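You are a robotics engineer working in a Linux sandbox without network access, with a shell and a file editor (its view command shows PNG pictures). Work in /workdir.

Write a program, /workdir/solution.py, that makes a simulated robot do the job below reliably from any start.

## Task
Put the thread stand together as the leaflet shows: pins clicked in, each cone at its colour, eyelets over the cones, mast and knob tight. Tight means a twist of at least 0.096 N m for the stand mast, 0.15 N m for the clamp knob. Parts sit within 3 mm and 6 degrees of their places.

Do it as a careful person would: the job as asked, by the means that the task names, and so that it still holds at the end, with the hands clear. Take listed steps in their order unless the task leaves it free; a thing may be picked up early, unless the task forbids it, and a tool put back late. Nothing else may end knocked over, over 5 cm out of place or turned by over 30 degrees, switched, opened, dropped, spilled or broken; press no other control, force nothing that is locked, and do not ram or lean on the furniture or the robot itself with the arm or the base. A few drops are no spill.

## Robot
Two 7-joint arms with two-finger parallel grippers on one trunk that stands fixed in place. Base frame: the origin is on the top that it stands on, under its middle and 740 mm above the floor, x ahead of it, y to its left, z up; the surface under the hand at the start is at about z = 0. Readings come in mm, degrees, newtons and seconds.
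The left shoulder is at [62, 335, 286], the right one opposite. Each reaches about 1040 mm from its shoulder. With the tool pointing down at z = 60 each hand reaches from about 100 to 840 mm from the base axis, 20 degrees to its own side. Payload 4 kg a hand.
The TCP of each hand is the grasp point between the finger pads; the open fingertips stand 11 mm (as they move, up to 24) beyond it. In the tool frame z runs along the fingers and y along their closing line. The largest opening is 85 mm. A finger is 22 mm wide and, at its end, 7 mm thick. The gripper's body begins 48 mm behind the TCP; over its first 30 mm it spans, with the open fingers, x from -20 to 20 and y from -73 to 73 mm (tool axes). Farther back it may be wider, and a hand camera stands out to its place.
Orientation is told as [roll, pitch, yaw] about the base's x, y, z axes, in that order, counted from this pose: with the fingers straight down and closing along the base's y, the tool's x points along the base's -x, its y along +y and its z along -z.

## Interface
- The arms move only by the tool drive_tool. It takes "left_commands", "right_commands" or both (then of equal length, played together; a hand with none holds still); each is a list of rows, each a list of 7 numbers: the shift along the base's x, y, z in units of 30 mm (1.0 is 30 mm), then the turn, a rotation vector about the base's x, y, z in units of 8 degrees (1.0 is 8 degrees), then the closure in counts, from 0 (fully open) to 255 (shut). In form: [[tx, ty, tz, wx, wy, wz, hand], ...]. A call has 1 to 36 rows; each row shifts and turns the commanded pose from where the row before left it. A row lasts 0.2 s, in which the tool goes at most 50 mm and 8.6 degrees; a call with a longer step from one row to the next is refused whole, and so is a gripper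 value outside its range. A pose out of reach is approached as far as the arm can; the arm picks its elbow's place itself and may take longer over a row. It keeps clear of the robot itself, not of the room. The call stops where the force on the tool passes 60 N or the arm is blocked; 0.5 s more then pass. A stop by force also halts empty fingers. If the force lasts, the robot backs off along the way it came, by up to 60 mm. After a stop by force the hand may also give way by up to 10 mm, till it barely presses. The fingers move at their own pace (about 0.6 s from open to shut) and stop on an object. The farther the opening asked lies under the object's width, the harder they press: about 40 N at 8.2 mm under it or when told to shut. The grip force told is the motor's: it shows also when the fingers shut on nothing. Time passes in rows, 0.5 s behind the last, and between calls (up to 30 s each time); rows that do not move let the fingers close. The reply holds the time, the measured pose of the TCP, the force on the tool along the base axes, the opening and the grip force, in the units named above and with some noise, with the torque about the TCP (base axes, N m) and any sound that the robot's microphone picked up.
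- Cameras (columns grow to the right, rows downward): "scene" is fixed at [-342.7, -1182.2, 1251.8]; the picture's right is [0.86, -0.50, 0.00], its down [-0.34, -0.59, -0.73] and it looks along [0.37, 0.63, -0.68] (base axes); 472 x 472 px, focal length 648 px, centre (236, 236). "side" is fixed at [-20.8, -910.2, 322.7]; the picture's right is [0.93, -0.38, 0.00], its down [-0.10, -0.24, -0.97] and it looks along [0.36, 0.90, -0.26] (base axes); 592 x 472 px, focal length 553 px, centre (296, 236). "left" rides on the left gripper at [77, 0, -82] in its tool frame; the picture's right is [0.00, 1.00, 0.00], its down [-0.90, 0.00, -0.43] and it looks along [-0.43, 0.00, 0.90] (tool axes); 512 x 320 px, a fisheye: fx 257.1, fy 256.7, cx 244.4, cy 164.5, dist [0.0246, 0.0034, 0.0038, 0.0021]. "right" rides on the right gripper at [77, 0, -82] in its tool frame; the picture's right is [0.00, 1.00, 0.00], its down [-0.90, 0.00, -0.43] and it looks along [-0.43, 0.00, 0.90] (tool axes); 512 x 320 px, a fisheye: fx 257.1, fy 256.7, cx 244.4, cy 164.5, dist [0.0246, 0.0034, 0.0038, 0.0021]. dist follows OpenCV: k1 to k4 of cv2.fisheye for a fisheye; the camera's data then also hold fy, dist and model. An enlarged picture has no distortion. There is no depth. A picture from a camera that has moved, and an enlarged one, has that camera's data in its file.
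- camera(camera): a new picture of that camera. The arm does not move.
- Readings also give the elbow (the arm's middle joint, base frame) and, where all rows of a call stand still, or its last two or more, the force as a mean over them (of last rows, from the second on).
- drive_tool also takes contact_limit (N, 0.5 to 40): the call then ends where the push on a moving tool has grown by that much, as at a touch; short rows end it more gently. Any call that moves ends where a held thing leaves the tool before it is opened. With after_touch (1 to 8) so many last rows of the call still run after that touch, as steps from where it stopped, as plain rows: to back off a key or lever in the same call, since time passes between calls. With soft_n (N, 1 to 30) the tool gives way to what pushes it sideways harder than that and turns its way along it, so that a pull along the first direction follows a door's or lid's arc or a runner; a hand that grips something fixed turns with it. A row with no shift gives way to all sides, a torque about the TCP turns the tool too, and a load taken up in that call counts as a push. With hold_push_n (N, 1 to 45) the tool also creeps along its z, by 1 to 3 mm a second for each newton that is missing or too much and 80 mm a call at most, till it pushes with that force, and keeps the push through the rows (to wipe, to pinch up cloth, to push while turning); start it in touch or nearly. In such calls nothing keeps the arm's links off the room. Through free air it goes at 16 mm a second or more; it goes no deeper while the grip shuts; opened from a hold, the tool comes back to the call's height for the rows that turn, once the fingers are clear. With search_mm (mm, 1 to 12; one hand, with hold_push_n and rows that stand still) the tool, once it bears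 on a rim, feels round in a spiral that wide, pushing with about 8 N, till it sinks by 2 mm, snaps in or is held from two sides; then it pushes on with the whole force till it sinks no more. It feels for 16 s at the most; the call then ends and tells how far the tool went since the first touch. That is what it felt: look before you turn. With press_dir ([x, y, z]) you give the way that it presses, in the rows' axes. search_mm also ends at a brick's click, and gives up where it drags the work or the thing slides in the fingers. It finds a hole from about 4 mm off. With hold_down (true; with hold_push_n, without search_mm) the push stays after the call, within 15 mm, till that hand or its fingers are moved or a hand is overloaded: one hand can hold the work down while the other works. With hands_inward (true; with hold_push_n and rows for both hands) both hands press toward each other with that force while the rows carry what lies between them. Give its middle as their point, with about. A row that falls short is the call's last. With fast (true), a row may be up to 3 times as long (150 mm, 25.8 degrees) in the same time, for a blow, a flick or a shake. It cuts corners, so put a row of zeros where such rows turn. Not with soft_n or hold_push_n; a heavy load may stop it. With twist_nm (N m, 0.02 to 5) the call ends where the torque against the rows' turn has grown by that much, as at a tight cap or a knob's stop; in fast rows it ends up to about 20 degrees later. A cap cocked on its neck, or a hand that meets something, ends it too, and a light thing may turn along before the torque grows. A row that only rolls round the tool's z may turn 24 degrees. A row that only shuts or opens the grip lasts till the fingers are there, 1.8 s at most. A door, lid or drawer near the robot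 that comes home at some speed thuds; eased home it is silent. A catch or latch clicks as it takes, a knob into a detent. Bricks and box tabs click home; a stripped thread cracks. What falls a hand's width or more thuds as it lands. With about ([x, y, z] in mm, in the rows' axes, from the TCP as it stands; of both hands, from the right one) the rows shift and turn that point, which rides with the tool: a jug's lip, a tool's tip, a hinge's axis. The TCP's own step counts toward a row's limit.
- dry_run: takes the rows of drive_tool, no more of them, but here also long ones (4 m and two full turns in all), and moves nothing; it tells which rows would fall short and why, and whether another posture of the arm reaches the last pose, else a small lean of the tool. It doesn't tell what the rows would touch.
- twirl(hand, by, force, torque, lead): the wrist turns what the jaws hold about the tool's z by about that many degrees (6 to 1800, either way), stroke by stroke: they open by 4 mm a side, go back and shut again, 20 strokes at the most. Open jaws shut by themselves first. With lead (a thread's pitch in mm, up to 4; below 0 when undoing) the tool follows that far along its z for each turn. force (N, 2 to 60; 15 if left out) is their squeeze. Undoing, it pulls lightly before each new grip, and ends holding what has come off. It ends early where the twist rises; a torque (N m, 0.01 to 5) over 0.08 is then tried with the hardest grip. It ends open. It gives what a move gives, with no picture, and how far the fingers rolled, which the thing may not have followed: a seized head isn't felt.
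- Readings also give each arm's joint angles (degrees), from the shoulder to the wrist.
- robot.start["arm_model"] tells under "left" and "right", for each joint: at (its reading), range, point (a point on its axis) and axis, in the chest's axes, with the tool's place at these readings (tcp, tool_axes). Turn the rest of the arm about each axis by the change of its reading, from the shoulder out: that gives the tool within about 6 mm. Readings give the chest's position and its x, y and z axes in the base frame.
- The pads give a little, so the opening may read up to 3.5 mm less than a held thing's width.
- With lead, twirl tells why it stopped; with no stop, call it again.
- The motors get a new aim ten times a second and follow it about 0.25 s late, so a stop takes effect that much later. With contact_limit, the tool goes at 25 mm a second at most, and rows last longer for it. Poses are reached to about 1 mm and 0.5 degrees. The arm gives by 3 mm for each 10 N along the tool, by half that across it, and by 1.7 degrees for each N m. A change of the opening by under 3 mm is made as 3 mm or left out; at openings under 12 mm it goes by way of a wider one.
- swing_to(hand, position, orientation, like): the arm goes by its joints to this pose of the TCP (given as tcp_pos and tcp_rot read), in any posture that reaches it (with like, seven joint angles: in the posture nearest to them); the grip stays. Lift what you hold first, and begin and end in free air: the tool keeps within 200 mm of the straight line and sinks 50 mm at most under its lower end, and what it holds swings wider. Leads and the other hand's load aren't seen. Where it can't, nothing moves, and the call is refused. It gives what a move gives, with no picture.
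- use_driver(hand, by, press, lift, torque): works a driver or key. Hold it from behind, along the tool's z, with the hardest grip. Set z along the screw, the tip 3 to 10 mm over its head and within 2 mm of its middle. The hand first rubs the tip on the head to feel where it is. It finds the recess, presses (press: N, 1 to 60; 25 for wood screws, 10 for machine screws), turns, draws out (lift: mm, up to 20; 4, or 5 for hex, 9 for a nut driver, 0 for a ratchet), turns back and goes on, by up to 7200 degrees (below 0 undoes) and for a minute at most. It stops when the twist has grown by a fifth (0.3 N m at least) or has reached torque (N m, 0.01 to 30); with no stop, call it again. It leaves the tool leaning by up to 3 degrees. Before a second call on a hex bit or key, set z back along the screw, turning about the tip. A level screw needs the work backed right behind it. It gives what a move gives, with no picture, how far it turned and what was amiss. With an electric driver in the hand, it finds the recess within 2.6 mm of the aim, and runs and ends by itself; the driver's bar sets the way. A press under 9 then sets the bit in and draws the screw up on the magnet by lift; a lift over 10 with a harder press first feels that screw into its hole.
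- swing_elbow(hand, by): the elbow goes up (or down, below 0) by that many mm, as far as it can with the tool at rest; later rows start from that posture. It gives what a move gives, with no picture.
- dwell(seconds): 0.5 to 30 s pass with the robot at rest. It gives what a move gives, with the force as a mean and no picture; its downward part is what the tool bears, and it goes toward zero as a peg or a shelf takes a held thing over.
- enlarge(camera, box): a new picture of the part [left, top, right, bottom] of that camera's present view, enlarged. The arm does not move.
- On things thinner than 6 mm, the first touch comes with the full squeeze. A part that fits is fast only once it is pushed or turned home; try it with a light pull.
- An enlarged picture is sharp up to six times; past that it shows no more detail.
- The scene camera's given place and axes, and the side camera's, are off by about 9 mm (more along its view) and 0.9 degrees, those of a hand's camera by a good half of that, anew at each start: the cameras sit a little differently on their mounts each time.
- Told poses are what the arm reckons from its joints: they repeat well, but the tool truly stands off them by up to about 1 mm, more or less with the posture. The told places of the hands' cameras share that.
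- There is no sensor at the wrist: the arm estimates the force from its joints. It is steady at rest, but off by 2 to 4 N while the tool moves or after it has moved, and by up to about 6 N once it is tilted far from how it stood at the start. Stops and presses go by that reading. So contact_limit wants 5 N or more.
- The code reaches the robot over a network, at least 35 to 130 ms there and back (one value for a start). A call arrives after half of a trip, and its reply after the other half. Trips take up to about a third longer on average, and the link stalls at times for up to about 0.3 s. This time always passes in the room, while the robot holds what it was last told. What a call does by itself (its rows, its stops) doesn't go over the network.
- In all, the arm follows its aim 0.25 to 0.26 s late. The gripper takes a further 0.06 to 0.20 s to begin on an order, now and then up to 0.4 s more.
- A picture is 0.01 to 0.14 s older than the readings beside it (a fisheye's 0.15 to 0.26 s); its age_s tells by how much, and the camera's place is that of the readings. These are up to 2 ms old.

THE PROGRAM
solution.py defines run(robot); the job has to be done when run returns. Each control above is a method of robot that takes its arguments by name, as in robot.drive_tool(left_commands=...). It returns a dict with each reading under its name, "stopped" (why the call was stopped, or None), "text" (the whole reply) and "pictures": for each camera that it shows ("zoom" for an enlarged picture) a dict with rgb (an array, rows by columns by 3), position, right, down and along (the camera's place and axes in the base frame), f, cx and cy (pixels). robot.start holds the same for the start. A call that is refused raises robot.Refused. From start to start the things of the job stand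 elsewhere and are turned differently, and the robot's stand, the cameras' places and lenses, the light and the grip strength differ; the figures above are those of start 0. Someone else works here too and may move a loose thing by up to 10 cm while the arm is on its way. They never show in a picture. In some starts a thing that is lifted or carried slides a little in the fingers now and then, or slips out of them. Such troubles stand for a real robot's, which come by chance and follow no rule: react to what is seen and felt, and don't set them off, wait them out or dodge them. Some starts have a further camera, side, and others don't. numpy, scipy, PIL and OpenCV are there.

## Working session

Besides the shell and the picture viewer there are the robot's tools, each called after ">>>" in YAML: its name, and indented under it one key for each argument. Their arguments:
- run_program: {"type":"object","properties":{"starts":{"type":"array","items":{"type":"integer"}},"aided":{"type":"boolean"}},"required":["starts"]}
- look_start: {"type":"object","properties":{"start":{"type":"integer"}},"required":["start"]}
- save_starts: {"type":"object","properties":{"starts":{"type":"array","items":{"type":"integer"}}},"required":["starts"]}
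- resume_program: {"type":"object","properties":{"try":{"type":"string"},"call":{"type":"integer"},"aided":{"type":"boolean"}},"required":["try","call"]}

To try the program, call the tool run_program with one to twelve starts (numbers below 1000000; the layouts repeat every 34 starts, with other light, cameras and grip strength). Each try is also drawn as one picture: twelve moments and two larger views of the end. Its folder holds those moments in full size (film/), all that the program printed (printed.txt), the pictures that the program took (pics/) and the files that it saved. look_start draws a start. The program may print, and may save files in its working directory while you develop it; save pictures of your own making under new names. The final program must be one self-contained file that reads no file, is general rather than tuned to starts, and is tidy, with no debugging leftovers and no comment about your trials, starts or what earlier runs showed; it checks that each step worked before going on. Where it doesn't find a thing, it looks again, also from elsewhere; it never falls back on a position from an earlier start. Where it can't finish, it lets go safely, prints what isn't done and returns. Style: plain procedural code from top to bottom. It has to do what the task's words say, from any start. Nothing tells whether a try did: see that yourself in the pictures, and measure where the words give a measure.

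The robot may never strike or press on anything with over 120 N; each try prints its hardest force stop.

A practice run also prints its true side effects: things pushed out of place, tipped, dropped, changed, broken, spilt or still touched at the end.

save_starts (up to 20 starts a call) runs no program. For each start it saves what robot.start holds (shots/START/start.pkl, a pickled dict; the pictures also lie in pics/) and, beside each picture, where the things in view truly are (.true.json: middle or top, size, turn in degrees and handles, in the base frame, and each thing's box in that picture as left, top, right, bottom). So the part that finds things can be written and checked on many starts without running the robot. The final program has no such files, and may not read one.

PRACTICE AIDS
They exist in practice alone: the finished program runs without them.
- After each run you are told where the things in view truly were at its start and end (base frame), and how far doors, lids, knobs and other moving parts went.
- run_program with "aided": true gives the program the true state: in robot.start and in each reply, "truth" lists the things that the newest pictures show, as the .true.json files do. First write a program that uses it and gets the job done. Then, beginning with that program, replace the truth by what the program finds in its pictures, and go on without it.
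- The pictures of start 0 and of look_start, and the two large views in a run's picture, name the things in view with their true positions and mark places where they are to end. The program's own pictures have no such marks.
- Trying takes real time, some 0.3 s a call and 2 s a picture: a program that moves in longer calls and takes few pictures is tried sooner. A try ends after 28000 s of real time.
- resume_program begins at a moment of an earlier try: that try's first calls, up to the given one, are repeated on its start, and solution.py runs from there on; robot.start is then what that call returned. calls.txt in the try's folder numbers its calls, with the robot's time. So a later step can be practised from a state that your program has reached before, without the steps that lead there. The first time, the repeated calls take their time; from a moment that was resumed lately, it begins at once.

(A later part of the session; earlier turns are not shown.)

```bash
cd /workdir && cat src/00_head.py src/10_motion.py src/45_table.py
```

```text
import contextlib
import itertools
import math

import cv2
import numpy as np
from scipy.optimize import least_squares
from scipy.spatial import cKDTree
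from scipy.spatial.transform import Rotation

HANDS = ("left", "right")
DOWN = np.diag([-1.0, 1.0, -1.0])
UP = np.array([0.0, 0.0, 1.0])
UPPER_ARM, FOREARM, WRIST = 421.0, 314.0, 309.5


class Mishap(Exception):
    """A step did not go as planned."""


def unit(v):
    return v / np.linalg.norm(v, axis=-1, keepdims=True)


def wrap(angle):
    return (angle + 180.0) % 360.0 - 180.0


def heading(v):
    return math.degrees(math.atan2(v[1], v[0]))


def turn(vector):
    """Rotation matrix of a rotation vector given in degrees."""
    return cv2.Rodrigues(np.radians(np.asarray(vector, float)))[0]


def upright(x, y, z=0.0, yaw=0.0):
    """A pose: a place and the axes there."""
    return np.array([x, y, z], float), turn([0, 0, yaw])


def into(pose, points):
    return (points - pose[0]) @ pose[1]


def out_of(pose, points):
    return points @ pose[1].T + pose[0]


def joined(outer, inner):
    return out_of(outer, inner[0]), outer[1] @ inner[1]


def relative(outer, pose):
    return into(outer, pose[0]), outer[1].T @ pose[1]


def shifted(pose, shift):
    return pose[0] + shift, pose[1]


def tool_axes(yaw, pitch=0.0, roll=0.0):
    return turn([0, 0, yaw]) @ turn([0, pitch, 0]) @ turn([roll, 0, 0]) @ DOWN


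def tool_angles(axes):
    """Yaw, pitch and roll of the tool's axes."""
    axes = axes @ DOWN
    return heading(axes[:, 0]), -math.degrees(math.asin(np.clip(axes[2, 0], -1, 1))), heading(axes[2, :0:-1])


def call(job, control, **arguments):
    try:
        reply = getattr(job["robot"], control)(**arguments)
    except job["robot"].Refused as refusal:
        raise Mishap(f"{control} was refused: {refusal}") from refusal
    if "left_tcp_pos" in reply:
        job["now"] = reply
    job["heard"] += " ".join(line for line in reply["text"].splitlines() if line.startswith("heard"))
    return reply


def tool_pose(job, hand):
    roll, pitch, yaw = job["now"][hand + "_tcp_rot"]
    return np.array(job["now"][hand + "_tcp_pos"], float), tool_axes(yaw, pitch, roll)


def aimed_pose(job, hand):
    """Where the next rows start from: the last pose asked for, or after a stop the measured one."""
    return job["aim"][hand] or tool_pose(job, hand)


def rows_for(job, hand, poses, step=40.0):
    """Rows that lead the tool through the poses in straight pieces."""
    rows = []
    for (place, axes), (next_place, next_axes) in zip([aimed_pose(job, hand), *poses], poses):
        shift = next_place - place
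        twist = Rotation.from_matrix(next_axes @ axes.T).as_rotvec(degrees=True)
        count = max(1, math.ceil(max(np.linalg.norm(shift) / step, np.linalg.norm(twist) / 8.0)))
        rows += [[*(shift / 30.0 / count).tolist(), *(twist / 8.0 / count).tolist(), job["closure"][hand]]] * count
    return rows


def drive(job, hand, poses, still=0, step=40.0, **options):
    """Lead the tool through the poses, then stand for some rows."""
    rows = rows_for(job, hand, poses, step) + [[0.0] * 6 + [job["closure"][hand]]] * still
    goal = poses[-1] if poses else aimed_pose(job, hand)
    for first in range(0, len(rows), 36):
        reply = call(job, "drive_tool", **{hand + "_commands": rows[first:first + 36]}, **options)
        if reply["stopped"] or "out of reach" in reply["text"]:
            break
    job["aim"][hand] = None if reply["stopped"] or "out of reach" in reply["text"] else goal
    return reply


def within_reach(job, hand, poses):
    """Whether the robot itself expects to get through the poses."""
    rows = np.array(rows_for(job, hand, poses))
    rows = [[*part[:, :6].sum(axis=0).tolist(), job["closure"][hand]] for part in np.array_split(rows, min(len(rows), 36))]
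    return f"{hand} hand would fall short" not in call(job, "dry_run", **{hand + "_commands": rows})


def closure_for(opening):
    return float(np.interp(opening, [0.0, 7.9, 18.0, 25.2, 85.2], [255.0, 230.0, 200.0, 180.0, 0.0]))


def set_opening(job, hand, opening):
    job["closure"][hand] = closure_for(opening)
    return drive(job, hand, [], still=4)


def ramp(values, start, end):
    return np.clip((values - start) / (end - start), 0.0, 1.0)


def tints(picture):
    """Per pixel, compared with the wooden top: how much redder, bluer and brighter it is, as logarithms."""
    logs = np.log(cv2.GaussianBlur(picture["rgb"].astype(np.float32), (0, 0), 0.8) + 6.0)
    redder, bluer, brighter = logs[..., 0] - logs[..., 1], logs[..., 2] - logs[..., 1], logs[..., 1]
    wood = np.abs(redder - bluer - np.percentile(redder - bluer, 90)) < 0.15
    redder, bluer, brighter = (v - np.median(v[wood]) for v in (redder, bluer, brighter))
    wood = ((np.abs(redder) < 0.08) & (np.abs(bluer) < 0.08) & (brighter > -0.9)).astype(np.float32)
    total, weight = (cv2.GaussianBlur(cv2.resize(v, None, fx=0.125, fy=0.125, interpolation=cv2.INTER_AREA), (0, 0), 4.0)
                     for v in (wood * brighter, wood))
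    return redder, bluer, brighter - cv2.resize(total / (weight + 1e-4), wood.shape[::-1])


def materials(picture):
    """For each kind of surface, how much each pixel looks like it."""
    redder, bluer, brighter = tints(picture)
    maps = {"red": ramp(redder, 0.3, 0.55), "green": ramp(-redder, 0.25, 0.4) * ramp(bluer, 0.25, 0.1),
            "yellow": ramp(-bluer, 0.2, 0.35) * ramp(redder, -0.25, -0.1), "blue": ramp(bluer, 0.45, 0.6)}
    maps["coloured"] = np.max(list(maps.values()), axis=0)
    maps["grey"] = np.maximum(ramp(bluer - redder, 0.1, 0.28), ramp(brighter, -0.8, -1.2)) * (1.0 - maps["coloured"])
    maps["white"] = maps["grey"] * ramp(brighter, -0.35, -0.1)
    maps["dark"] = maps["grey"] * ramp(brighter, -0.15, -0.35)
    maps["wood"] = 1.0 - np.maximum(maps["grey"], maps["coloured"])
    size = int(0.18 * picture["f"])
    maps["shaded"] = maps["grey"] * ramp(cv2.morphologyEx(brighter, cv2.MORPH_BLACKHAT, np.ones((size, size), np.uint8)), 0.04, 0.14)
    maps["bare"] = maps["wood"] + maps["white"]
    maps["rack"] = maps["wood"] * ramp(redder - bluer - 0.3 * brighter, 0.05, 0.16)
    return maps


def table_view(job, pictures, low, high, known=np.zeros((0, 3))):
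    """What the pictures show of a stretch of the table, but for the fingers and some known points, to be laid onto a grid."""
    x, y = np.meshgrid(np.arange(low[0], high[0], CELL), np.arange(low[1], high[1], CELL), indexing="ij")
    sights = []
    for picture in pictures:
        camera = camera_of(picture, job["mount"][picture["hand"]])
        fingers = out_of(picture["tool"], np.vstack([box_points(*box, 4.0) for box in gripper_boxes(picture["opening"])]))
        clear = np.ones(picture["rgb"].shape[:2], np.float32)
        for points, margin in ((fingers, 3.5), (known, 6.0)):
            points = points[(points - camera["place"]) @ camera["axes"][:, 2] > 10.0]
            radii = margin * picture["f"] / np.linalg.norm(points - camera["place"], axis=1)
            for u, v, radius in np.c_[project(camera, points), radii].round().astype(int).tolist():
                cv2.circle(clear, (u, v), radius, 0.0, -1)
        clear[[0, -1]] = clear[:, [0, -1]] = 0.0
        sights.append({"camera": camera, "clear": clear, "maps": materials(picture), "pixels": {}})
    return {"pictures": pictures, "grid": np.stack([x, y, 0.0 * x], axis=-1), "sights": sights, "layers": {}}


def layer(view, material, height):
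    """Over the grid: how far the pictures agree on the material at that height. One sight of wood shows it is empty."""
    if (material, height) not in view["layers"]:
        seen = []
        for sight in view["sights"]:
            if height not in sight["pixels"]:
                sight["pixels"][height] = project(sight["camera"], view["grid"] + height * UP).astype(np.float32)
            maps = [sight["maps"][material], sight["maps"]["wood"], np.ones_like(sight["clear"])]
            seen.append(sample(np.dstack(maps) * sight["clear"][..., None], sight["pixels"][height]))
        like, wood, count = np.sum(seen, axis=0).transpose(2, 0, 1)
        if material in ("wood", "bare"):
            share = np.max(seen, axis=0)[..., 0]
        else:
            share = like / (0.7 * like + (0.7 if material == "rack" else 2.0) * np.abs(wood - like * (material == "rack"))
                            + 0.3 * count + 0.2)
        view["layers"][material, height] = share
    return view["layers"][material, height]


def match(view, patches, yaw):
    """Over the grid: how well a shape's patches of material are met with the shape resting there."""
    rows, columns = view["grid"].shape[:2]
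    score = np.ones((rows, columns), np.float32)
    for material, points in patches:
        total = np.zeros_like(score)
        for x, y, z in points @ turn([0, 0, yaw]).T:
            i, j = round(x / CELL), round(y / CELL)
            if abs(i) < rows and abs(j) < columns:
                moved = layer(view, material, 4 * round(z / 4))[max(i, 0):rows + min(i, 0), max(j, 0):columns + min(j, 0)]
                total[max(-i, 0):rows - max(i, 0), max(-j, 0):columns - max(j, 0)] += moved
        score *= 0.05 + total / len(points)
    return score ** (1.0 / len(patches))


def stance(shape, tilt, floor):
    """A shape's pose when it rests at a tilt with its middle over the origin, and the patches that it shows then."""
    if tilt == 0 and floor == 0:
        return upright(0, 0), shape["patches"]
    solid = shape["solid"] @ turn([0, tilt, 0]).T
    low, high = solid.min(axis=0), solid.max(axis=0)
    pose = (np.r_[-(low + high)[:2] / 2.0, floor - low[2]], turn([0, tilt, 0]))
    x, y = (high - low)[:2] / 2.0 + 9.0
    border = frame_edges([[-x, -y, floor], [x, -y, floor], [x, y, floor], [-x, y, floor]], 20)[:, :3]
    patches = [("shaded" if floor and material == "white" else material, out_of(pose, points)) for material, points in shape["patches"]]
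    return pose, [patch for patch in patches if patch[0] != "wood"] + [("bare", border)]


def floor_under(job, points):
    """The height of what a thing would rest on at the points: the base's top or the table."""
    beside = np.abs(into(job["base"]["pose"], points) - [0.0, 14.0, 0.0]) - [165.0, 58.0, np.inf]
    return BASE_TOP * (beside.max(axis=-1) < 0.0)


def free_cells(job, view, shape, taken, floor, margin):
    """The cells of the grid at which a shape could rest on this floor, within the table's edges and away from points already taken."""
    grid, taken = view["grid"], taken[(taken[:, 2] > floor + 2.0) & (taken[:, 2] < floor + 60.0)]
    free = np.all([floor_under(job, grid) >= floor, *(grid @ normal < level - margin for normal, level in job["edges"])], axis=0).astype(np.uint8)
    for i, j in np.unique(np.round((taken[:, :2] - grid[0, 0, :2]) / CELL).astype(int), axis=0).tolist():
        cv2.circle(free, (j, i), min(3, round(shape["solid"][:, 0].max() / CELL)), 0, -1)
    return free


def likely_places(view, patches, yaws, free):
    """The few poses on free cells at which the patches are best met, with their scores."""
    scores = np.array([match(view, patches, yaw) for yaw in yaws])
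    best, places = scores.max(axis=0), []
    for _ in range(4):
        i, j = np.unravel_index((best * free).argmax(), best.shape)
        places.append(((view["grid"][i, j], turn([0, 0, yaws[scores[:, i, j].argmax()]])), float(best[i, j] * free[i, j])))
        cv2.circle(free, (int(j), int(i)), 6, 0, -1)
    return [(pose, score) for pose, score in places if score > max(0.7 * places[0][1], 0.1)]


def middle_of(shape, pose):
    solid = out_of(pose, shape["solid"])
    return (solid.min(axis=0) + solid.max(axis=0)) / 2.0


def fit_on_table(job, pictures, shape, pose, width, screens=()):
    """Seek the shape's edges within a width round a pose and fit them. Gives the pose and the share of edges met."""
    freedoms, grids = ON_TABLE, [np.linspace(-width, width, 21)] * 2
    if "round" not in shape or abs(pose[1][2, 2]) < 0.99:
        swing = math.degrees(width / max(np.ptp(shape["solid"], axis=0).max() / 2.0, 30.0))
        freedoms = np.vstack([ON_TABLE, about(UP, middle_of(shape, pose), pose)])
        grids = [np.linspace(-width, width, 13)] * 2 + [np.linspace(-swing, swing, 9)]
    pose = search_pose(job, pictures, shape, pose, freedoms, grids, screens)
    return refine_pose(job, pictures, shape, pose, freedoms, screens, 0.3 + width / 5.0)


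def fit_freely(job, pictures, shape, pose, width, screens=()):
    """The same, but where that leaves many edges unmet, the shape may also lean or lie higher."""
    level = fit_on_table(job, pictures, shape, pose, width, screens)
    free = level
    for reach in (7.0, 4.0) if level[1] < 0.8 else ():
        free = refine_pose(job, pictures, shape, free[0], np.eye(6), screens, reach)
    sunk = min(0.0, out_of(free[0], shape["solid"])[:, 2].min())
    return max(level, (shifted(free[0], -sunk * UP), 0.85 * free[1]), key=lambda entry: entry[1])


def spot(job, view, kind, taken, fallen=False):
    """Where a thing of this kind stands or, if it may have fallen, lies. Gives the pose and how sure that is (0 to 1)."""
    shape, found = SHAPES[kind], [(None, 0.0)]
    for tilt, floor in itertools.product(shape["tilts"], (0.0, BASE_TOP)) if fallen else [(0, 0.0)]:
        resting, patches = stance(shape, tilt, floor)
        yaws = [0.0] if "round" in shape and tilt % 180 == 0 else np.arange(-180.0, 180.0, 3.0)
        for place, score in likely_places(view, patches, yaws, free_cells(job, view, shape, taken, floor, 22.0 if fallen else -30.0)):
            for end_over_end in (0.0, 180.0) if tilt % 180 else (0.0,):
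                pose = joined(place, joined(upright(0, 0, 0, end_over_end), resting))
                pose, share = (fit_freely if fallen else fit_on_table)(job, view["pictures"], shape, pose, 15.0 if "cone" in kind else 9.0)
                found.append((pose, score * share / shape.get("plainness", 1.0)))
    return max(found, key=lambda entry: entry[1])


CELL = 4.0
```

```bash
cd /workdir && cat src/20_camera.py src/30_fit.py src/35_shapes.py src/40_calibrate.py
```

```text
def told_place(picture):
    return np.array(picture["position"], float), np.stack([picture["right"], picture["down"], picture["along"]], axis=1)


def camera_of(picture, mount):
    """The picture's camera, corrected by how it truly sits on its mount."""
    axes = told_place(picture)[1]
    return {"place": picture["position"] + axes @ mount[:3], "axes": axes @ turn(mount[3:]),
            "focus": np.array([picture["f"], picture.get("fy", picture["f"])]),
            "centre": np.array([picture["cx"], picture["cy"]]) - 0.5, "dist": picture.get("dist")}


def project(camera, points):
    seen = (points - camera["place"]) @ camera["axes"]
    if camera["dist"] is None:
        scale = 1.0 / np.maximum(seen[..., 2], 1e-6)
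    else:
        aside = np.maximum(np.hypot(seen[..., 0], seen[..., 1]), 1e-9)
        angle = np.minimum(np.arctan2(aside, seen[..., 2]), 1.6)
        scale = angle * np.polyval([*camera["dist"][::-1], 1.0], angle ** 2) / aside
    return seen[..., :2] * scale[..., None] * camera["focus"] + camera["centre"]


def hand_camera(job, hand, pose=None):
    """The hand's camera with the tool at a pose, or where it is now, without taking a picture."""
    pose = pose or tool_pose(job, hand)
    picture = job["lens"][hand]
    camera = camera_of(picture, job["mount"][hand])
    return dict(camera, place=out_of(pose, into(picture["tool"], camera["place"])),
                axes=pose[1] @ picture["tool"][1].T @ camera["axes"])


def take_picture(job, hand, points=None, margin=0.0):
    """A picture from the hand: its whole view, or enlarged to show the points with a margin in mm."""
    if points is None:
        picture = call(job, "camera", camera=hand)["pictures"][hand]
    else:
        camera = hand_camera(job, hand)
        points = np.atleast_2d(points)
        pixels = project(camera, points)
        reach = margin * camera["focus"][0] / np.linalg.norm(points - camera["place"], axis=1)[:, None]
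        low = np.clip((pixels - reach).min(axis=0), [30, 0], [420, 280])
        high = np.clip((pixels + reach).max(axis=0), low + 40, [460, 320])
        picture = call(job, "enlarge", camera=hand, box=[int(v) for v in (*low, *high)])["pictures"]["zoom"]
    lens = job["lens"].get(hand)
    tool = joined(told_place(picture), relative(told_place(lens), lens["tool"])) if lens else tool_pose(job, hand)
    return dict(picture, hand=hand, tool=tool, opening=job["now"][hand + "_opening"])


def circle(centre, radius, count=48, start=0.0, span=360.0):
    """Points and tangents of a level circle or arc."""
    angle = np.radians(start + span * (np.arange(count) + 0.5) / count)
    outward = np.stack([np.cos(angle), np.sin(angle), 0 * angle], axis=1)
    return np.hstack([np.asarray(centre, float) + radius * outward, np.cross(UP, outward)])


def line(start, end, spacing):
    start, end = np.array(start, float), np.array(end, float)
    count = max(1, round(np.linalg.norm(end - start) / spacing))
    points = start + (end - start) * (np.arange(count)[:, None] + 0.5) / count
    return np.hstack([points, np.tile(unit(end - start), (count, 1))])


def hidden_by_part(profile, points, eye, margin):
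    """Which points (in the part's frame) lie behind a turned part as seen from the eye."""
    radii, heights = np.array(profile, float).T
    levels = np.linspace(heights[0] + 0.2, heights[-1] - 0.2, 50)
    rays = eye - points
    share = (levels - points[:, 2:]) / np.where(np.abs(rays[:, 2:]) < 1e-6, 1e-6, rays[:, 2:])
    aside = np.linalg.norm(points[:, None, :2] + share[..., None] * rays[:, None, :2], axis=2)
    return ((share > 0) & (share < 1) & (aside < np.interp(levels, heights, radii) + margin)).any(axis=1)


def hidden_by_box(low, high, points, eye):
    rays = np.where(np.abs(eye - points) < 1e-6, 1e-6, eye - points)
    a, b = (np.array(low) - points) / rays, (np.array(high) - points) / rays
    return np.maximum(np.minimum(a, b).max(axis=1), 0.0) < np.minimum(np.maximum(a, b).min(axis=1), 1.0)


def fingertip(opening):
    """How far the fingertips stand beyond the TCP at an opening."""
    return math.sqrt(57.5 ** 2 - (opening / 2.0 - 5.5) ** 2) - 33.0


def gripper_boxes(opening):
    """The fingers, their links and the body as boxes in the tool's frame."""
    half, tip = min(opening, 85.0) / 2.0, fingertip(min(opening, 85.0))
    fingers = [([-11, half, tip - 40], [11, half + 13.5, tip]), ([-19, half + 2, -66], [19, half + 34, tip - 40]),
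               ([-19, 20, -92], [19, 66 + half / 4.5, -62])]
    fingers = [box for low, high in fingers for box in ((low, high), ([low[0], -high[1], low[2]], [high[0], -low[1], high[2]]))]
    return np.array(fingers + [([-20, -42, -100], [20, 42, -48])], float)


def hidden_by_fingers(picture, points, eye):
    points, eye = into(picture["tool"], points), into(picture["tool"], eye)
    return np.any([hidden_by_box(low - [1.5, 0.8, 1.5], high + [1.5, 0.8, 1.5], points, eye)
                   for low, high in gripper_boxes(picture["opening"])], axis=0)


def turned_outline(shape, eye):
    """Edges that a turned part shows to an eye, both in the part's frame: its silhouette and its rings."""
    profile = np.array([(0.0, shape["profile"][0][1]), *shape["profile"], (0.0, shape["profile"][-1][1])], float)
    steps = np.diff(profile, axis=0)
    normals = unit(np.stack([steps[:, 1], -steps[:, 0]], axis=1))
    limit = (normals[:, 0] * profile[:-1, 0] + normals[:, 1] * (profile[:-1, 1] - eye[2]))
    lean = normals[:, 0] * math.hypot(eye[0], eye[1])
    edges = [circle([0, 0, z], r) for r, z in shape["rings"]]
    for k in range(1, len(steps)):
        if tuple(profile[k]) not in shape["rings"]:
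            rim = circle([0, 0, profile[k, 1]], profile[k, 0], 64)
            toward = np.cos(np.arctan2(rim[:, 1], rim[:, 0]) - math.atan2(eye[1], eye[0]))
            edges.append(rim[(lean[k - 1] * toward > limit[k - 1]) != (lean[k] * toward > limit[k])])
        if abs(limit[k]) < abs(lean[k]):
            for side in (-1, 1):
                outward = turn([0, 0, heading(eye) + side * math.degrees(math.acos(limit[k] / lean[k]))])[:, 0]
                edges.append(line(*[r * outward + z * UP for r, z in profile[k:k + 2]], 2.0))
    edges = np.vstack(edges)
    return edges[~hidden_by_part(shape["profile"], edges[:, :3], eye, -0.25)]


def visible_edges(picture, camera, shape, pose, screens):
    """The shape's edges (in its own frame) that show in the picture; screens are other turned parts."""
    edges = shape["edges"] if "edges" in shape else turned_outline(shape, into(pose, camera["place"]))
    for kind, foot in shape.get("bears", ()):
        edges = np.vstack([edges, turned_outline(SHAPES[kind], into(pose, camera["place"]) - foot)[::2] + [*foot, 0, 0, 0]])
    points = out_of(pose, edges[:, :3])
    pixels = project(camera, points)
    keep = (pixels > 6).all(axis=1) & (pixels < np.array(picture["rgb"].shape[1::-1]) - 7).all(axis=1)
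    keep &= ~hidden_by_fingers(picture, points, camera["place"])
    for other, where in screens:
        keep &= ~hidden_by_part(other["profile"], into(where, points), into(where, camera["place"]), 1.5)
    return edges[keep]


def edge_pixels(camera, edges, pose):
    pixels = project(camera, out_of(pose, edges[:, :3]))
    along = unit(project(camera, out_of(pose, edges[:, :3] + 0.1 * edges[:, 3:])) - pixels + 1e-9)
    return pixels, along[:, ::-1] * [1, -1]


def sample(image, pixels):
    flat = pixels.reshape(-1, pixels.shape[-2], 2).astype(np.float32)
    values = [cv2.remap(image, flat[k:k + 30000], None, cv2.INTER_LINEAR, borderMode=cv2.BORDER_REPLICATE)
              for k in range(0, len(flat), 30000)]
    return np.concatenate(values).reshape(pixels.shape[:-1] + image.shape[2:])


def slopes(picture, blur):
    """Slopes of brightness and two colour differences along the picture's axes, relative to the brightness."""
    blur, known = round(2.0 * blur) / 2.0, picture.setdefault("slopes", {})
    if blur not in known:
        rgb = cv2.GaussianBlur(picture["rgb"].astype(np.float32), (0, 0), blur)
        mixed = rgb @ np.float32([[0.33, -1.0, -0.5], [0.34, 0.0, 1.0], [0.33, 1.0, -0.5]])
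        level = cv2.blur(cv2.blur(mixed[..., 0], (61, 61)), (61, 61))[..., None] + 15.0
        known[blur] = [cv2.Sobel(mixed, cv2.CV_32F, dx, 1 - dx) * (blur / 3.2) / level for dx in (1, 0)]
    return known[blur]


def contrast(slope, pixels, normals):
    """Size of the step across the normals at the pixels."""
    return np.linalg.norm(sample(slope[0], pixels) * normals[..., :1] + sample(slope[1], pixels) * normals[..., 1:], axis=-1)


def nearest_edges(slope, pixels, normals, reach):
    """Offset along each normal to the best edge within reach, and that edge's contrast."""
    offsets = np.linspace(-reach, reach, int(4 * reach) + 1)
    across = pixels[:, None] + offsets[:, None] * normals[:, None]
    strength = np.mean([contrast(slope, across + k * normals[:, None, ::-1] * [1, -1], normals[:, None])
                        for k in (-1.5, 0.0, 1.5)], axis=0)
    peak = (strength[:, 1:-1] >= strength[:, :-2]) & (strength[:, 1:-1] >= strength[:, 2:])
    best = 1 + (np.sqrt(strength[:, 1:-1]) * peak * np.exp(-(offsets[1:-1] / reach) ** 2)).argmax(axis=1)
    before, at, after = (strength[np.arange(len(best)), best + k] for k in (-1, 0, 1))
    fine = np.clip(0.5 * (before - after) / np.minimum(before - 2 * at + after, -1e-9), -0.5, 0.5)
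    return offsets[best] + fine * (offsets[1] - offsets[0]), at * peak.any(axis=1)


def nudged(pose, change):
    """The pose shifted by change[:3], turned about its origin by change[3:6] and stretched along its y by change[6:] per cent."""
    return pose[0] + change[:3], turn(change[3:6]) @ pose[1] * [1.0, 1.0 + change[6:].sum() / 100.0, 1.0]


def about(axis, point, pose):
    """The freedom of a pose to turn round an axis through a point."""
    return np.r_[np.radians(np.cross(axis, pose[0] - point)), axis]


def search_pose(job, pictures, shape, pose, freedoms, grids, screens=()):
    """The pose on a grid of changes along the freedoms at which the shape's edges show best."""
    changes = np.stack(np.meshgrid(*grids), axis=-1).reshape(-1, len(grids)) @ freedoms
    turns = Rotation.from_rotvec(changes[:, 3:], degrees=True).as_matrix()
    score = np.zeros(len(changes))
    for picture in pictures:
        camera = camera_of(picture, job["mount"][picture["hand"]])
        edges = visible_edges(picture, camera, shape, pose, screens)
        edges = edges[::1 + len(edges) // 250]
        if len(edges) < 8:
            continue
        scale = camera["focus"][0] / np.linalg.norm(pose[0] - camera["place"])
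        slope = slopes(picture, max(1.0, 0.4 * scale * (grids[0][1] - grids[0][0])))
        points = (edges[:, :3] @ pose[1].T) @ turns.transpose(0, 2, 1) + (pose[0] + changes[:, None, :3])
        strength = contrast(slope, project(camera, points), edge_pixels(camera, edges, pose)[1])
        score += np.tanh(strength / 0.15).sum(axis=1)
    return nudged(pose, changes[score.argmax()])


def refine_pose(job, pictures, shape, pose, freedoms, screens=(), reach=2.0):
    """Fit the shape's edges to the pictures. Gives the pose and the share of the edges that were met."""
    views = [(p, camera_of(p, job["mount"][p["hand"]]), slopes(p, 1.0)) for p in pictures]
    share = 0.0
    for narrowing in (1.0, 0.7, 0.5, 0.35, 0.25, 0.25):
        rows, misses, weights, met = [], [], [], []
        for picture, camera, slope in views:
            edges = visible_edges(picture, camera, shape, pose, screens)
            if len(edges) < 8:
                continue
            pixels, normals = edge_pixels(camera, edges, pose)
            scale = camera["focus"][0] / np.linalg.norm(pose[0] - camera["place"])
            window = max(2.5, reach * narrowing * scale)
            offset, strength = nearest_edges(slope, pixels, normals, window)
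            moved = [project(camera, out_of(nudged(pose, 0.1 * way), edges[:, :3])) - pixels for way in freedoms]
            rows.append(10.0 * (np.array(moved) * normals).sum(axis=2).T)
            misses.append(offset)
            weights.append(np.tanh(strength / 0.1) ** 2 / (1.0 + (offset / (0.4 * window)) ** 2))
            met.append((np.abs(offset) < max(1.2, 0.3 * scale)) & (strength > 0.04))
        if not rows:
            return pose, 0.0
        rows, misses, weights = np.vstack(rows), np.concatenate(misses), np.concatenate(weights)
        weighted = rows.T * weights
        step = np.linalg.solve(weighted @ rows + 0.5 * np.eye(len(freedoms)), weighted @ misses)
        pose, share = nudged(pose, step @ freedoms), float(np.concatenate(met).mean())
    return pose, share


def base_edges():
    edges = [line([-152, y, 20], [152, y, 20], 5) for y in (-44, 72)]
    edges += [line([x, -31, 20], [x, 59, 20], 4) for x in (-165, 165)]
    edges += [circle([x, y, 20], 13, 6, start, 90)
              for x, y, start in ((152, 59, 0), (-152, 59, 90), (-152, -31, 180), (152, -31, 270))]
    for x in SEATS:
        edges += [circle([x, 0, 20], 4.5, 32), line([x - 15, -33, 20], [x + 15, -33, 20], 2)]
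        edges += [line([x + side, -34, 20], [x + side, -43, 20], 1.5) for side in (-16, 16)]
    return np.vstack(edges)


def bar_edges():
    """The guide bar's top edges, about the hub's axis."""
    edges = [circle([0, 0, 9.7], 3.4, 32), circle([0, 0, 9.7], 13, 40, -55, 290)]
    for side in (-1, 1):
        edges += [line([7 * side, -36, 9.7], [7 * side, -13, 9.7], 2),
                  line([9 * side, -37.7, 9.7], [128 * side, -37.7, 9.7], 5),
                  line([0, -47.8, 9.7], [28 * side, -47.8, 9.7], 4),
                  line([52 * side, -47.8, 9.7], [108 * side, -47.8, 9.7], 5)]
    for x in SEATS:
        edges += [circle([x, -56, 8], 8.5, 28, 120, 300), circle([x, -56, 8], 3.5, 20)]
    return np.vstack(edges)


def frame_edges(corners, spacing):
    return np.vstack([line(a, b, spacing) for a, b in zip(corners, corners[1:] + corners[:1])])


def box_points(low, high, spacing=8.0):
    steps = [np.linspace(a, b, 1 + math.ceil((b - a) / spacing)) for a, b in zip(low, high)]
    return np.stack(np.meshgrid(*steps), axis=-1).reshape(-1, 3)


def ring(radius, height, count=12):
    return circle([0, 0, height], radius, count)[:, :3]


def turned_part(profile, rings, patches=(), tilts=()):
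    """A part made by turning a profile of (radius, height) pairs about its upright axis, and the tilts it can rest at."""
    radii, heights = np.array(profile, float).T
    levels = np.linspace(heights[0], heights[-1], 2 + int(heights[-1] / 8))
    solid = [ring(r, z, 4 + 2 * int(0.35 * r)) for r, z in zip(np.interp(levels, heights, radii), levels)]
    solid += [ring(radii[-1] / 2, heights[-1], 6), ring(radii[0] / 3, 0, 6), heights[-1] * UP]
    return {"round": True, "profile": profile, "rings": rings, "patches": patches, "tilts": tilts, "solid": np.vstack(solid),
            "blocks": np.array([[0, 0, 0, 0, 0, heights[-1], radii.max()]])}


def boxy_part(edges, boxes, patches):
    return {"edges": edges, "patches": patches, "tilts": (0,), "solid": np.vstack([box_points(*box) for box in boxes]),
            "blocks": np.array([[*low, *high, 0.0] for low, high in boxes])}


def leaning(points):
    """Points on the leaflet's easel, given as if it stood upright."""
    return points + 0.6 * points[:, 2:] * [0, 1, 0]


def thread_cone(colour):
    return turned_part([(27, 0), (27.3, 8), (20.4, 92), (12.4, 98.5), (11.8, 108)], [(11.8, 108), (7.4, 108)],
                       [(colour, ring(14, 20)), (colour, ring(12, 50)), ("wood", ring(38, 0))], (0, 95, 80))


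def steel(length):
    return [(material, line([0, 0, 4], [0, 0, length - 4], length / 14)[:, :3]) for material in ("grey", "dark")]


SEATS = (-120.0, -40.0, 40.0, 120.0)
COLOURS = ("red", "green", "yellow", "blue")
RACK_PINS = (0.0, 45.0, 90.0, 135.0)
RACK_MAST = 195.0
SHAPES = {
    "base": boxy_part(base_edges(), [([-165, -44, 12], [165, 72, 20]), ([-4, 52, 20], [4, 60, 34])],
                      [("white", box_points([-150, -20, 20], [150, 60, 20], 40)),
                       ("wood", frame_edges([[-177, -56, 0], [177, -56, 0], [177, 84, 0], [-177, 84, 0]], 25)[:, :3]),
                       ("coloured", np.vstack([box_points([x - 8, -38, 20], [x + 8, -38, 20]) for x in SEATS]))]),
    "leaflet": {"edges": frame_edges([[-219, 2, 3], [219, 2, 3], [219, 153, 255], [-219, 153, 255]], 8),
                "solid": np.vstack([leaning(box_points([-219, 0, 0], [219, 0, 255], 10)),
                                    box_points([-215, 20, 4], [215, 200, 4], 15), box_points([-130, 170, 0], [130, 170, 240], 20)]),
                "patches": [("grey", leaning(box_points([-205, 0, 15], [205, 0, 15], 30))),
                            ("grey", leaning(box_points([-205, 0, 80], [205, 0, 240], 85))),
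                            ("wood", box_points([-205, -12, 0], [205, -12, 0], 30)),
                            ("wood", box_points([-232, 0, 0], [-232, 60, 0], 20)),
                            ("wood", box_points([232, 0, 0], [232, 60, 0], 20))]},
    "rack": boxy_part(np.vstack([frame_edges([[-25, -20, 30], [225, -20, 30], [225, 20, 30], [-25, 20, 30]], 4)]),
                      [([-25, -20, 0], [225, 20, 30]), ([-50, -12, 0], [250, 12, 5])],
                      [("rack", box_points([-15, -11, 30], [215, 11, 30], 22)),
                       ("wood", box_points([-15, -32, 0], [215, 32, 0], 64)),
                       ("dark", np.array([[RACK_MAST, 0, 184]])), ("grey", np.array([[-37, 0, 0], [237, 0, 0]]))]),
    "bar": boxy_part(bar_edges(), [([-130, -65, 2], [130, -38, 10]), ([-13, -38, 2], [13, 13, 10])],
                     [("dark", box_points([-120, -43, 9], [120, -43, 9], 20)), ("dark", box_points([0, -30, 9], [0, 6, 9])),
                      ("wood", np.array([[x, y, 0] for x in (-90, -70, -22, 22, 70, 90) for y in (-58, -27)]))]),
    "pad": turned_part([(28, 0), (29, 1), (29, 8), (28, 9)], [(4.5, 9), (29, 8)],
                       [("dark", ring(12, 9)), ("dark", ring(23, 9)), ("wood", ring(37, 0))], (0, 20, 38, 75)),
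    "knob": turned_part([(12.8, 0), (12.8, 16.5)], [], [("dark", ring(7, 9)), ("wood", ring(21, 0))], (0, 90)),
    "insert": turned_part([(17, 0), (17, 12), (12.5, 40), (9, 44)], [(4.5, 44)],
                          [("white", ring(9, 20)), ("white", ring(6, 30)), ("wood", ring(26, 0))], (0, 99, 180)),
    "pin": turned_part([(3, 0), (4, 1), (4, 99), (3, 100)], [(3, 100)], steel(100), (90, 78)),
    "mast": turned_part([(8, 0), (8, 160), (8.35, 160.1), (8.35, 196), (8, 196.1), (8, 200), (3, 200.1), (3, 221), (2.1, 222)],
                        [(8.35, 160.1), (8.35, 196), (8, 200), (2.1, 222)], steel(200), (90, 83, 97)),
    **{colour + " cone": thread_cone(colour) for colour in COLOURS},
}
SHAPES["rack"]["bears"] = [("pin", np.array([x, 0, 6.0])) for x in RACK_PINS] + [("mast", np.array([RACK_MAST, 0, 6.0]))]
for plain in ("leaflet", "rack", "bar", "base"):
    SHAPES[plain]["plainness"] = 0.7
ON_TABLE = np.eye(6)[[0, 1]]
TURNING_ON_TABLE = np.eye(6)[[0, 1, 5]]
BASE_TOP = 20.0


def fit_mount(job, hand, pictures, base):
    """Correct how the hand's camera sits, so that all its pictures agree on one base.

    Gives that base and the mean miss of its outline in pixels."""
    shape, sights = SHAPES["base"], []
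    for picture in pictures:
        pose, share = refine_pose(job, [picture], shape, base, TURNING_ON_TABLE)
        if share < 0.8:
            along = np.r_[picture["along"], 0, 0, 0]
            for width, count in ((24.0, 13), (6.0, 9)):
                shifts, turns = np.linspace(-width, width, count), np.linspace(-width, width, 5) / 6.0
                pose = search_pose(job, [picture], shape, base if width > 6 else pose, np.vstack([TURNING_ON_TABLE, along]),
                                   [shifts, shifts, turns, 6.0 * turns])
        pose, share = refine_pose(job, [picture], shape, pose, np.eye(6), reach=4.0)
        camera = camera_of(picture, job["mount"][hand])
        points = visible_edges(picture, camera, shape, pose, ())[::4, :3]
        if share > 0.5:
            sights.append((picture, points, project(camera, out_of(pose, points))))
    if not sights:
        return base, np.inf

    def misses(values):
        pose = nudged(base, values[6:] @ TURNING_ON_TABLE)
        found = [project(camera_of(picture, values[:6]), out_of(pose, points)) - pixels for picture, points, pixels in sights]
        return np.concatenate([np.vstack(found).ravel(), values[:6] / [3.0, 3.0, 6.0, 0.3, 0.3, 0.3]])

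    fit = least_squares(misses, np.r_[job["mount"][hand], 0, 0, 0], loss="soft_l1")
    job["mount"][hand] = fit.x[:6]
    return nudged(base, fit.x[6:] @ TURNING_ON_TABLE), np.abs(fit.fun[:-6]).mean() * len(pictures) / len(sights)
```

```bash
cd /workdir && cat src/50_space.py src/55_moves.py
```

```text
def pose_of(job, thing):
    """A thing's pose in the base frame. It is kept relative to what bears it: the table, the stand or a hand."""
    if thing["on"] in HANDS:
        return joined(tool_pose(job, thing["on"]), thing["pose"])
    if thing["on"] == "stand":
        return joined(job["base"]["pose"], thing["pose"])
    return thing["pose"]


def seated(job, seat=None):
    """What is on the stand, or at one of its seats."""
    return [thing for thing in job["things"] if thing["on"] == "stand"
            and (seat is None or np.linalg.norm(thing["pose"][0][:2] - seat[:2]) < 10.0)]


def held_by(job, hand):
    return next((thing for thing in job["things"] if thing["on"] == hand), None)


def other(hand):
    return HANDS[hand == "left"]


def tube(start, end, radius):
    """Points on the skin of a rod."""
    axis = line(start, end, 20.0)
    across = np.linalg.svd(axis[:1, 3:])[2][1:]
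    return (axis[:, None, :3] + ring(radius, 0, 4 + int(radius / 4))[:, :2] @ across).reshape(-1, 3)


def trunk_points(job):
    """The robot's own post and the columns of its arms."""
    parts = [tube([0, 0, 0], [0, 0, 75], 52), box_points([-105, -35, 75], [85, 35, 110], 12), tube([15, 0, 110], [-215, 0, 900], 26)]
    return np.vstack(parts + [tube(shoulder * [1, 1, 0], shoulder + 50 * UP, 48) for shoulder in job["shoulder"].values()])


def arm_points(job, hand, pose, elbow):
    wrist = pose[0] - WRIST * pose[1][:, 2]
    corners = np.vstack([box_points(block[:3], block[3:6], 25) for block in hand_blocks(85.0)])
    return np.vstack([out_of(pose, corners), tube(pose[0] - 75 * pose[1][:, 2], wrist, 44),
                      tube(wrist, elbow, 46), tube(elbow, job["shoulder"][hand], 48)])


def obstacles(job, without=(), arm=None):
    """Points of all that stands about, but for some things, and with an arm where it is now."""
    parts = [out_of(pose_of(job, thing), SHAPES[thing["kind"]]["solid"]) for thing in job["things"]
             if thing["on"] in ("table", "rack", "stand") and not any(thing is left_out for left_out in without)]
    if arm:
        parts.append(arm_points(job, arm, tool_pose(job, arm), np.array(job["now"][arm + "_elbow"])))
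    return np.vstack(parts + [trunk_points(job)])


def hand_blocks(opening):
    """The hand in the tool's frame, one block a row: low corner, high corner and a radius added round the z axis."""
    behind = [[-54, -16, -118, -30, 16, -82, 0], [0, 0, -140, 0, 0, -75, 38], [40, -14, -116, 101, 14, -80, 0],
              [0, -46, -163, 81, 46, -139, 0], [0, 0, -355, 0, 0, -139, 45]]
    return np.vstack([np.pad(gripper_boxes(opening).reshape(-1, 6), [(0, 0), (0, 1)]), behind])


def gap_to_blocks(blocks, points):
    """The least distance from the points to the blocks, up to 60 mm."""
    low, high = (blocks[:, :3] - blocks[:, 6:]).min(axis=0), (blocks[:, 3:6] + blocks[:, 6:]).max(axis=0)
    points = points[((points > low - 60.0) & (points < high + 60.0)).all(axis=1)][:, None]
    beyond = np.maximum(np.maximum(blocks[:, :3] - points, points - blocks[:, 3:6]), 0.0)
    aside = np.maximum(np.hypot(beyond[..., 0], beyond[..., 1]) - blocks[:, 6], 0.0)
    return float(np.hypot(aside, beyond[..., 2]).min(initial=60.0))


def clearance(job, pose, opening, points, load=None, floor=0.0):
    """How far the hand and its load keep from the points, the walls and (but for the fingertips) the floor under them."""
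    blocks = hand_blocks(opening)
    gap = gap_to_blocks(blocks, into(pose, points))
    if load:
        gap = min(gap, gap_to_blocks(SHAPES[load["kind"]]["blocks"], into(joined(pose, load["pose"]), points)))
    for normal, level in [(-UP, -floor), *job["walls"]]:
        way = normal @ pose[1]
        far = np.maximum(blocks[2:, :3] * way, blocks[2:, 3:6] * way).sum(axis=1) + blocks[2:, 6] * math.hypot(*way[:2])
        gap = min(gap, level - normal @ pose[0] - far.max())
    return gap


def posture(job, hand, pose):
    """The arm with its elbow on top: its joint angles, the elbow's place, and the slack (mm) to the limits of its reach."""
    shoulder = job["shoulder"][hand]
    span = pose[0] - WRIST * pose[1][:, 2] - shoulder
    reach, radius, bearing = np.linalg.norm(span), math.hypot(*span[:2]), heading(span)
    lift, fold = np.degrees(np.arccos(np.clip([(UPPER_ARM ** 2 + reach ** 2 - FOREARM ** 2) / (2 * UPPER_ARM * reach),
                                               (reach ** 2 - UPPER_ARM ** 2 - FOREARM ** 2) / (2 * UPPER_ARM * FOREARM)], -1, 1)))
    lean = heading([span[2], radius]) - lift
    hand_axes = (turn([0, 0, bearing]) @ turn([0, lean + fold, 0])).T @ pose[1]
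    swivel = (heading(hand_axes[:, 2] + [1e-3, 0, 0]) + 90.0) % 180.0 - 90.0
    hand_axes = turn([0, 0, -swivel]) @ hand_axes
    bend = heading(hand_axes[[2, 0], 2])
    roll = wrap(heading((turn([0, -bend, 0]) @ hand_axes)[:, 0]) + 180.0)
    slack = min(reach - 252.0, 715.0 - reach, radius - 150.0, 3 * min(110.0 - abs(bend), 145.0 - abs(roll), 150.0 - abs(bearing)))
    elbow = shoulder + UPPER_ARM * (turn([0, 0, bearing]) @ turn([0, lean, 0]))[:, 2]
    return np.array([-bearing, lean, 0.0, fold, swivel, bend, roll]), elbow, slack


def polar(job, hand, pose):
    """A tool pose as the arm's column sees it: the wrist's bearing, radius and height, then twist, pitch and roll."""
    wrist = pose[0] - WRIST * pose[1][:, 2]
    away = wrist - job["shoulder"][hand]
    yaw, pitch, roll = tool_angles(pose[1])
    return np.array([heading(away), math.hypot(*away[:2]), wrist[2], wrap(yaw - heading(away) - 180.0), pitch, roll])


def from_polar(job, hand, bearing, radius, height, twist=0.0, pitch=0.0, roll=0.0):
    axes = tool_axes(bearing + 180.0 + twist, pitch, roll)
    x, y = job["shoulder"][hand][:2] + radius * turn([0, 0, bearing])[:2, 0]
    return np.array([x, y, height]) + WRIST * axes[:, 2], axes


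def arcs(job, hand, stops):
    """Poses a row apart through some polar stops: round the arm's column and never through the wrist's end stop."""
    poses = []
    for a, b in zip(stops, stops[1:]):
        span = np.abs(b - a)
        shift = np.linalg.norm([span[0] * (max(a[1], b[1]) + 100.0) / 57.3, span[1], span[2]]) + 2.0 * span[4]
        count = math.ceil(max(shift / 38.0, (abs(b[0] + b[3] - a[0] - a[3]) + span[4] + span[5]) / 7.8) - 1e-3)
        poses += [from_polar(job, hand, *(a + (b - a) * k / count)) for k in range(1, count + 1)]
    return poses


def routes(job, hand, goal):
    """Ways to the goal: first the lowest that keep well clear of everything, then those that barely do."""
    start, load = aimed_pose(job, hand), held_by(job, hand)
    points, opening = obstacles(job, arm=other(hand)), job["now"][hand + "_opening"]
    a, b = polar(job, hand, start), polar(job, hand, goal)
    wanted = min(32.0, *(clearance(job, pose, opening, points, load) for pose in (start, goal))) - 2.0
    tightest = min(0.0, posture(job, hand, start)[2], posture(job, hand, goal)[2]) - 4.0
    narrow = []
    for height in [None, *np.arange(min(a[2], b[2]), 900.0, 35.0)]:
        for radius in [None] if height is None else [None, 330.0, 470.0]:
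            stops = [a, b]
            if height is not None:
                widest = np.interp(height, [300.0, 500.0, 600.0, 700.0, 800.0, 900.0], [710.0, 660.0, 570.0, 470.0, 340.0, 160.0])
                tops = [np.r_[stop[0], min(stop[1], widest), height, stop[3:]] for stop in (a, b)]
                middles = [np.r_[top[0], min(radius, widest), top[2:]] for top in tops] if radius else []
                stops = [a, tops[0], *middles, tops[1], b]
            poses, gap = arcs(job, hand, stops) or [goal], 60.0
            for pose in poses:
                gap = min(gap, clearance(job, pose, opening, points, load) if posture(job, hand, pose)[2] > tightest else -99.0)
                if gap < min(wanted, 6.0):
                    break
            if gap >= wanted:
                yield poses
            elif gap >= min(wanted, 6.0):
                narrow.append((gap, poses))
    yield from (poses for _, poses in sorted(narrow, key=lambda entry: -entry[0]))


def strain(job, hand, poses, opening, points, floor=0.0, limit=np.inf):
    """A cost for working at these poses: low where the arm is at ease and the hand has room, endless where it cannot."""
    postures = [posture(job, hand, pose) for pose in poses]
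    if min(slack for _, _, slack in postures) < 0.0:
        return np.inf
    across = np.sign(job["shoulder"][hand][1])
    cost = max((joints[6] / 45.0) ** 2 + (joints[4] / 20.0) ** 2 + ((joints[3] - 95.0) / 30.0) ** 4
               + (max(across * joints[0] - 55.0, 0.0) / 5.0) ** 2 for joints, _, _ in postures)
    for place, axes in job["shunned"][hand]:
        cost += max((np.linalg.norm(pose[0] - place) < 80.0) * (12.0 + 25.0 * (np.sum(pose[1] * axes) > 2.6)) for pose in poses)
    gap = 25.0
    for pose in poses:
        if cost + (25.0 - gap) ** 2 / 6.0 >= limit or gap < 3.0:
            break
        gap = min(gap, clearance(job, pose, opening, points, floor=floor))
    return cost + (25.0 - gap) ** 2 / 6.0 if gap >= 3.0 else np.inf


def easiest(job, hand, options, opening, points, floor=0.0, limit=np.inf):
    """Of some lists of poses, the one with the least strain (None if none stays under the limit), and that strain."""
    best = (None, limit)
    for poses in sorted(options, key=lambda poses: abs(polar(job, hand, poses[0])[3])):
        cost = strain(job, hand, poses, opening, points, floor, best[1])
        best = (poses, cost) if cost < best[1] else best
    return best


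def check_hold(job, hand, reply):
    """Notice when what the hand held has gone. A pad is held so lightly that only a picture tells."""
    thing = held_by(job, hand)
    if thing is None:
        return
    pose = pose_of(job, thing)
    if "left the tool" in (reply["stopped"] or ""):
        reply = drive(job, hand, [], still=REST)
    slack = reply[hand + "_opening"] < 3.0 or reply[hand + "_gripper_force"] < SLACK_GRIP
    if slack and (thing["kind"] != "pad" or measure_grip(job, hand) < 0.55):
        thing.update(pose=pose, on=None)
        set_opening(job, hand, grip_of(thing)["open"] - 4.0)
        raise Mishap(f"the {thing['kind']} slipped out of the {hand} hand")


def lead(job, hand, poses, **options):
    """Drive and check that it went through. Tells whether it ended early at a touch, where one was allowed."""
    for _ in range(4):
        reply = drive(job, hand, poses, **options)
        check_hold(job, hand, reply)
        if "left the tool" not in (reply["stopped"] or ""):
            break
        poses = poses[np.argmin([np.linalg.norm(pose[0] - tool_pose(job, hand)[0]) for pose in poses]):]
    if "contact_limit" in options:
        return bool(reply["stopped"])
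    miss = relative(poses[-1], tool_pose(job, hand))
    if reply["stopped"] or max(np.linalg.norm(miss[0]), 100.0 * np.linalg.norm(miss[1] - np.eye(3))) > 6.0:
        job["shunned"][hand].append(poses[-1])
        raise Mishap(f"the {hand} hand did not get there: {reply['stopped'] or 'it fell short'}")
    return False


def nudge(job, hand, shift, **options):
    return lead(job, hand, [shifted(aimed_pose(job, hand), shift)], **options)


def travel(job, hand, goal):
    """Go to a pose by a clear way, straight up first from a tight spot, and come to rest."""
    job["aim"][hand] = None
    start, points = tool_pose(job, hand), obstacles(job, arm=other(hand))
    rises = [rise for rise in np.arange(0.0, 161.0, 20.0) if rise == 0.0 or posture(job, hand, shifted(start, rise * UP))[2] > -10.0]
    gaps = [min(12.0, clearance(job, shifted(start, rise * UP), job["now"][hand + "_opening"], points, held_by(job, hand))) for rise in rises]
    if max(gaps) > gaps[0]:
        nudge(job, hand, rises[int(np.argmax(gaps))] * UP, step=10.0)
    poses = next((poses for poses in itertools.islice(routes(job, hand, goal), 8) if within_reach(job, hand, poses)), None)
    if poses is None:
        job["shunned"][hand].append(goal)
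        raise Mishap(f"the {hand} hand has no clear way")
    lead(job, hand, poses, still=REST)


def settle(job, hand, pose, point=np.zeros(3), tolerance=0.5):
    """Bring a point of the tool, which is near the pose, exactly to where the pose puts it.

    The joints move in small steps, so the tool leans a trifle this way and that till it comes to rest there."""
    target = out_of(pose, point)
    for count in range(20):
        miss = out_of(tool_pose(job, hand), point) - target
        if np.linalg.norm(miss[:2]) < tolerance + 0.025 * count and abs(miss[2]) < 0.7:
            return
        axes = turn(0.3 * turn([0, 0, 137.5 * count])[:, 0]) @ pose[1]
        job["aim"][hand] = shifted(aimed_pose(job, hand), miss / (count + 2.0))
        lead(job, hand, [(target - axes @ point, axes)], still=2)


def ease_arm(job, hand):
    """Bring an elbow that has wandered aside back on top, high above the table."""
    if abs(job["now"][hand + "_joint angles"][2]) > 28.0 and not held_by(job, hand):
        bearing = np.clip(polar(job, hand, aimed_pose(job, hand))[0], -20.0, 20.0)
        pose = from_polar(job, hand, bearing, 340.0, 740.0)
        make_room(job, hand, [pose])
        travel(job, hand, pose)
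        joints = posture(job, hand, pose)[0] * job["mirror"][hand]
        call(job, "swing_to", hand=hand, position=pose[0].tolist(), orientation=list(tool_angles(pose[1])[::-1]), like=joints.tolist())
        job["aim"][hand] = None


def make_room(job, hand, poses):
    """Park the other hand where it is well clear of this arm at these poses."""
    idle, here = other(hand), tool_pose(job, other(hand))
    busy = cKDTree(np.vstack([arm_points(job, hand, pose, posture(job, hand, pose)[1]) for pose in poses]))
    outward = np.sign(job["shoulder"][idle][1])
    parks = [from_polar(job, idle, outward * bearing, 290.0, 780.0) for bearing in (10.0, 35.0, 60.0, 85.0, 0.0)]
    parks = [pose for pose in parks if clearance(job, pose, 85.0, obstacles(job, arm=hand)) > 25.0]
    arms = [arm_points(job, idle, pose, posture(job, idle, pose)[1]) for pose in parks]
    *crowding, now = (np.exp(-busy.query(points)[0] / 40.0).sum()
                      for points in arms + [arm_points(job, idle, here, np.array(job["now"][idle + "_elbow"]))])
    if parks and (here[0][2] < 400.0 or outward * polar(job, idle, here)[0] < -2.0 or now > 1.1 * min(crowding) + 0.6):
        travel(job, idle, next(pose for pose, crowd in zip(parks, crowding) if crowd < 1.05 * min(crowding) + 0.3))


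REST = 4
SLACK_GRIP = 0.6
```

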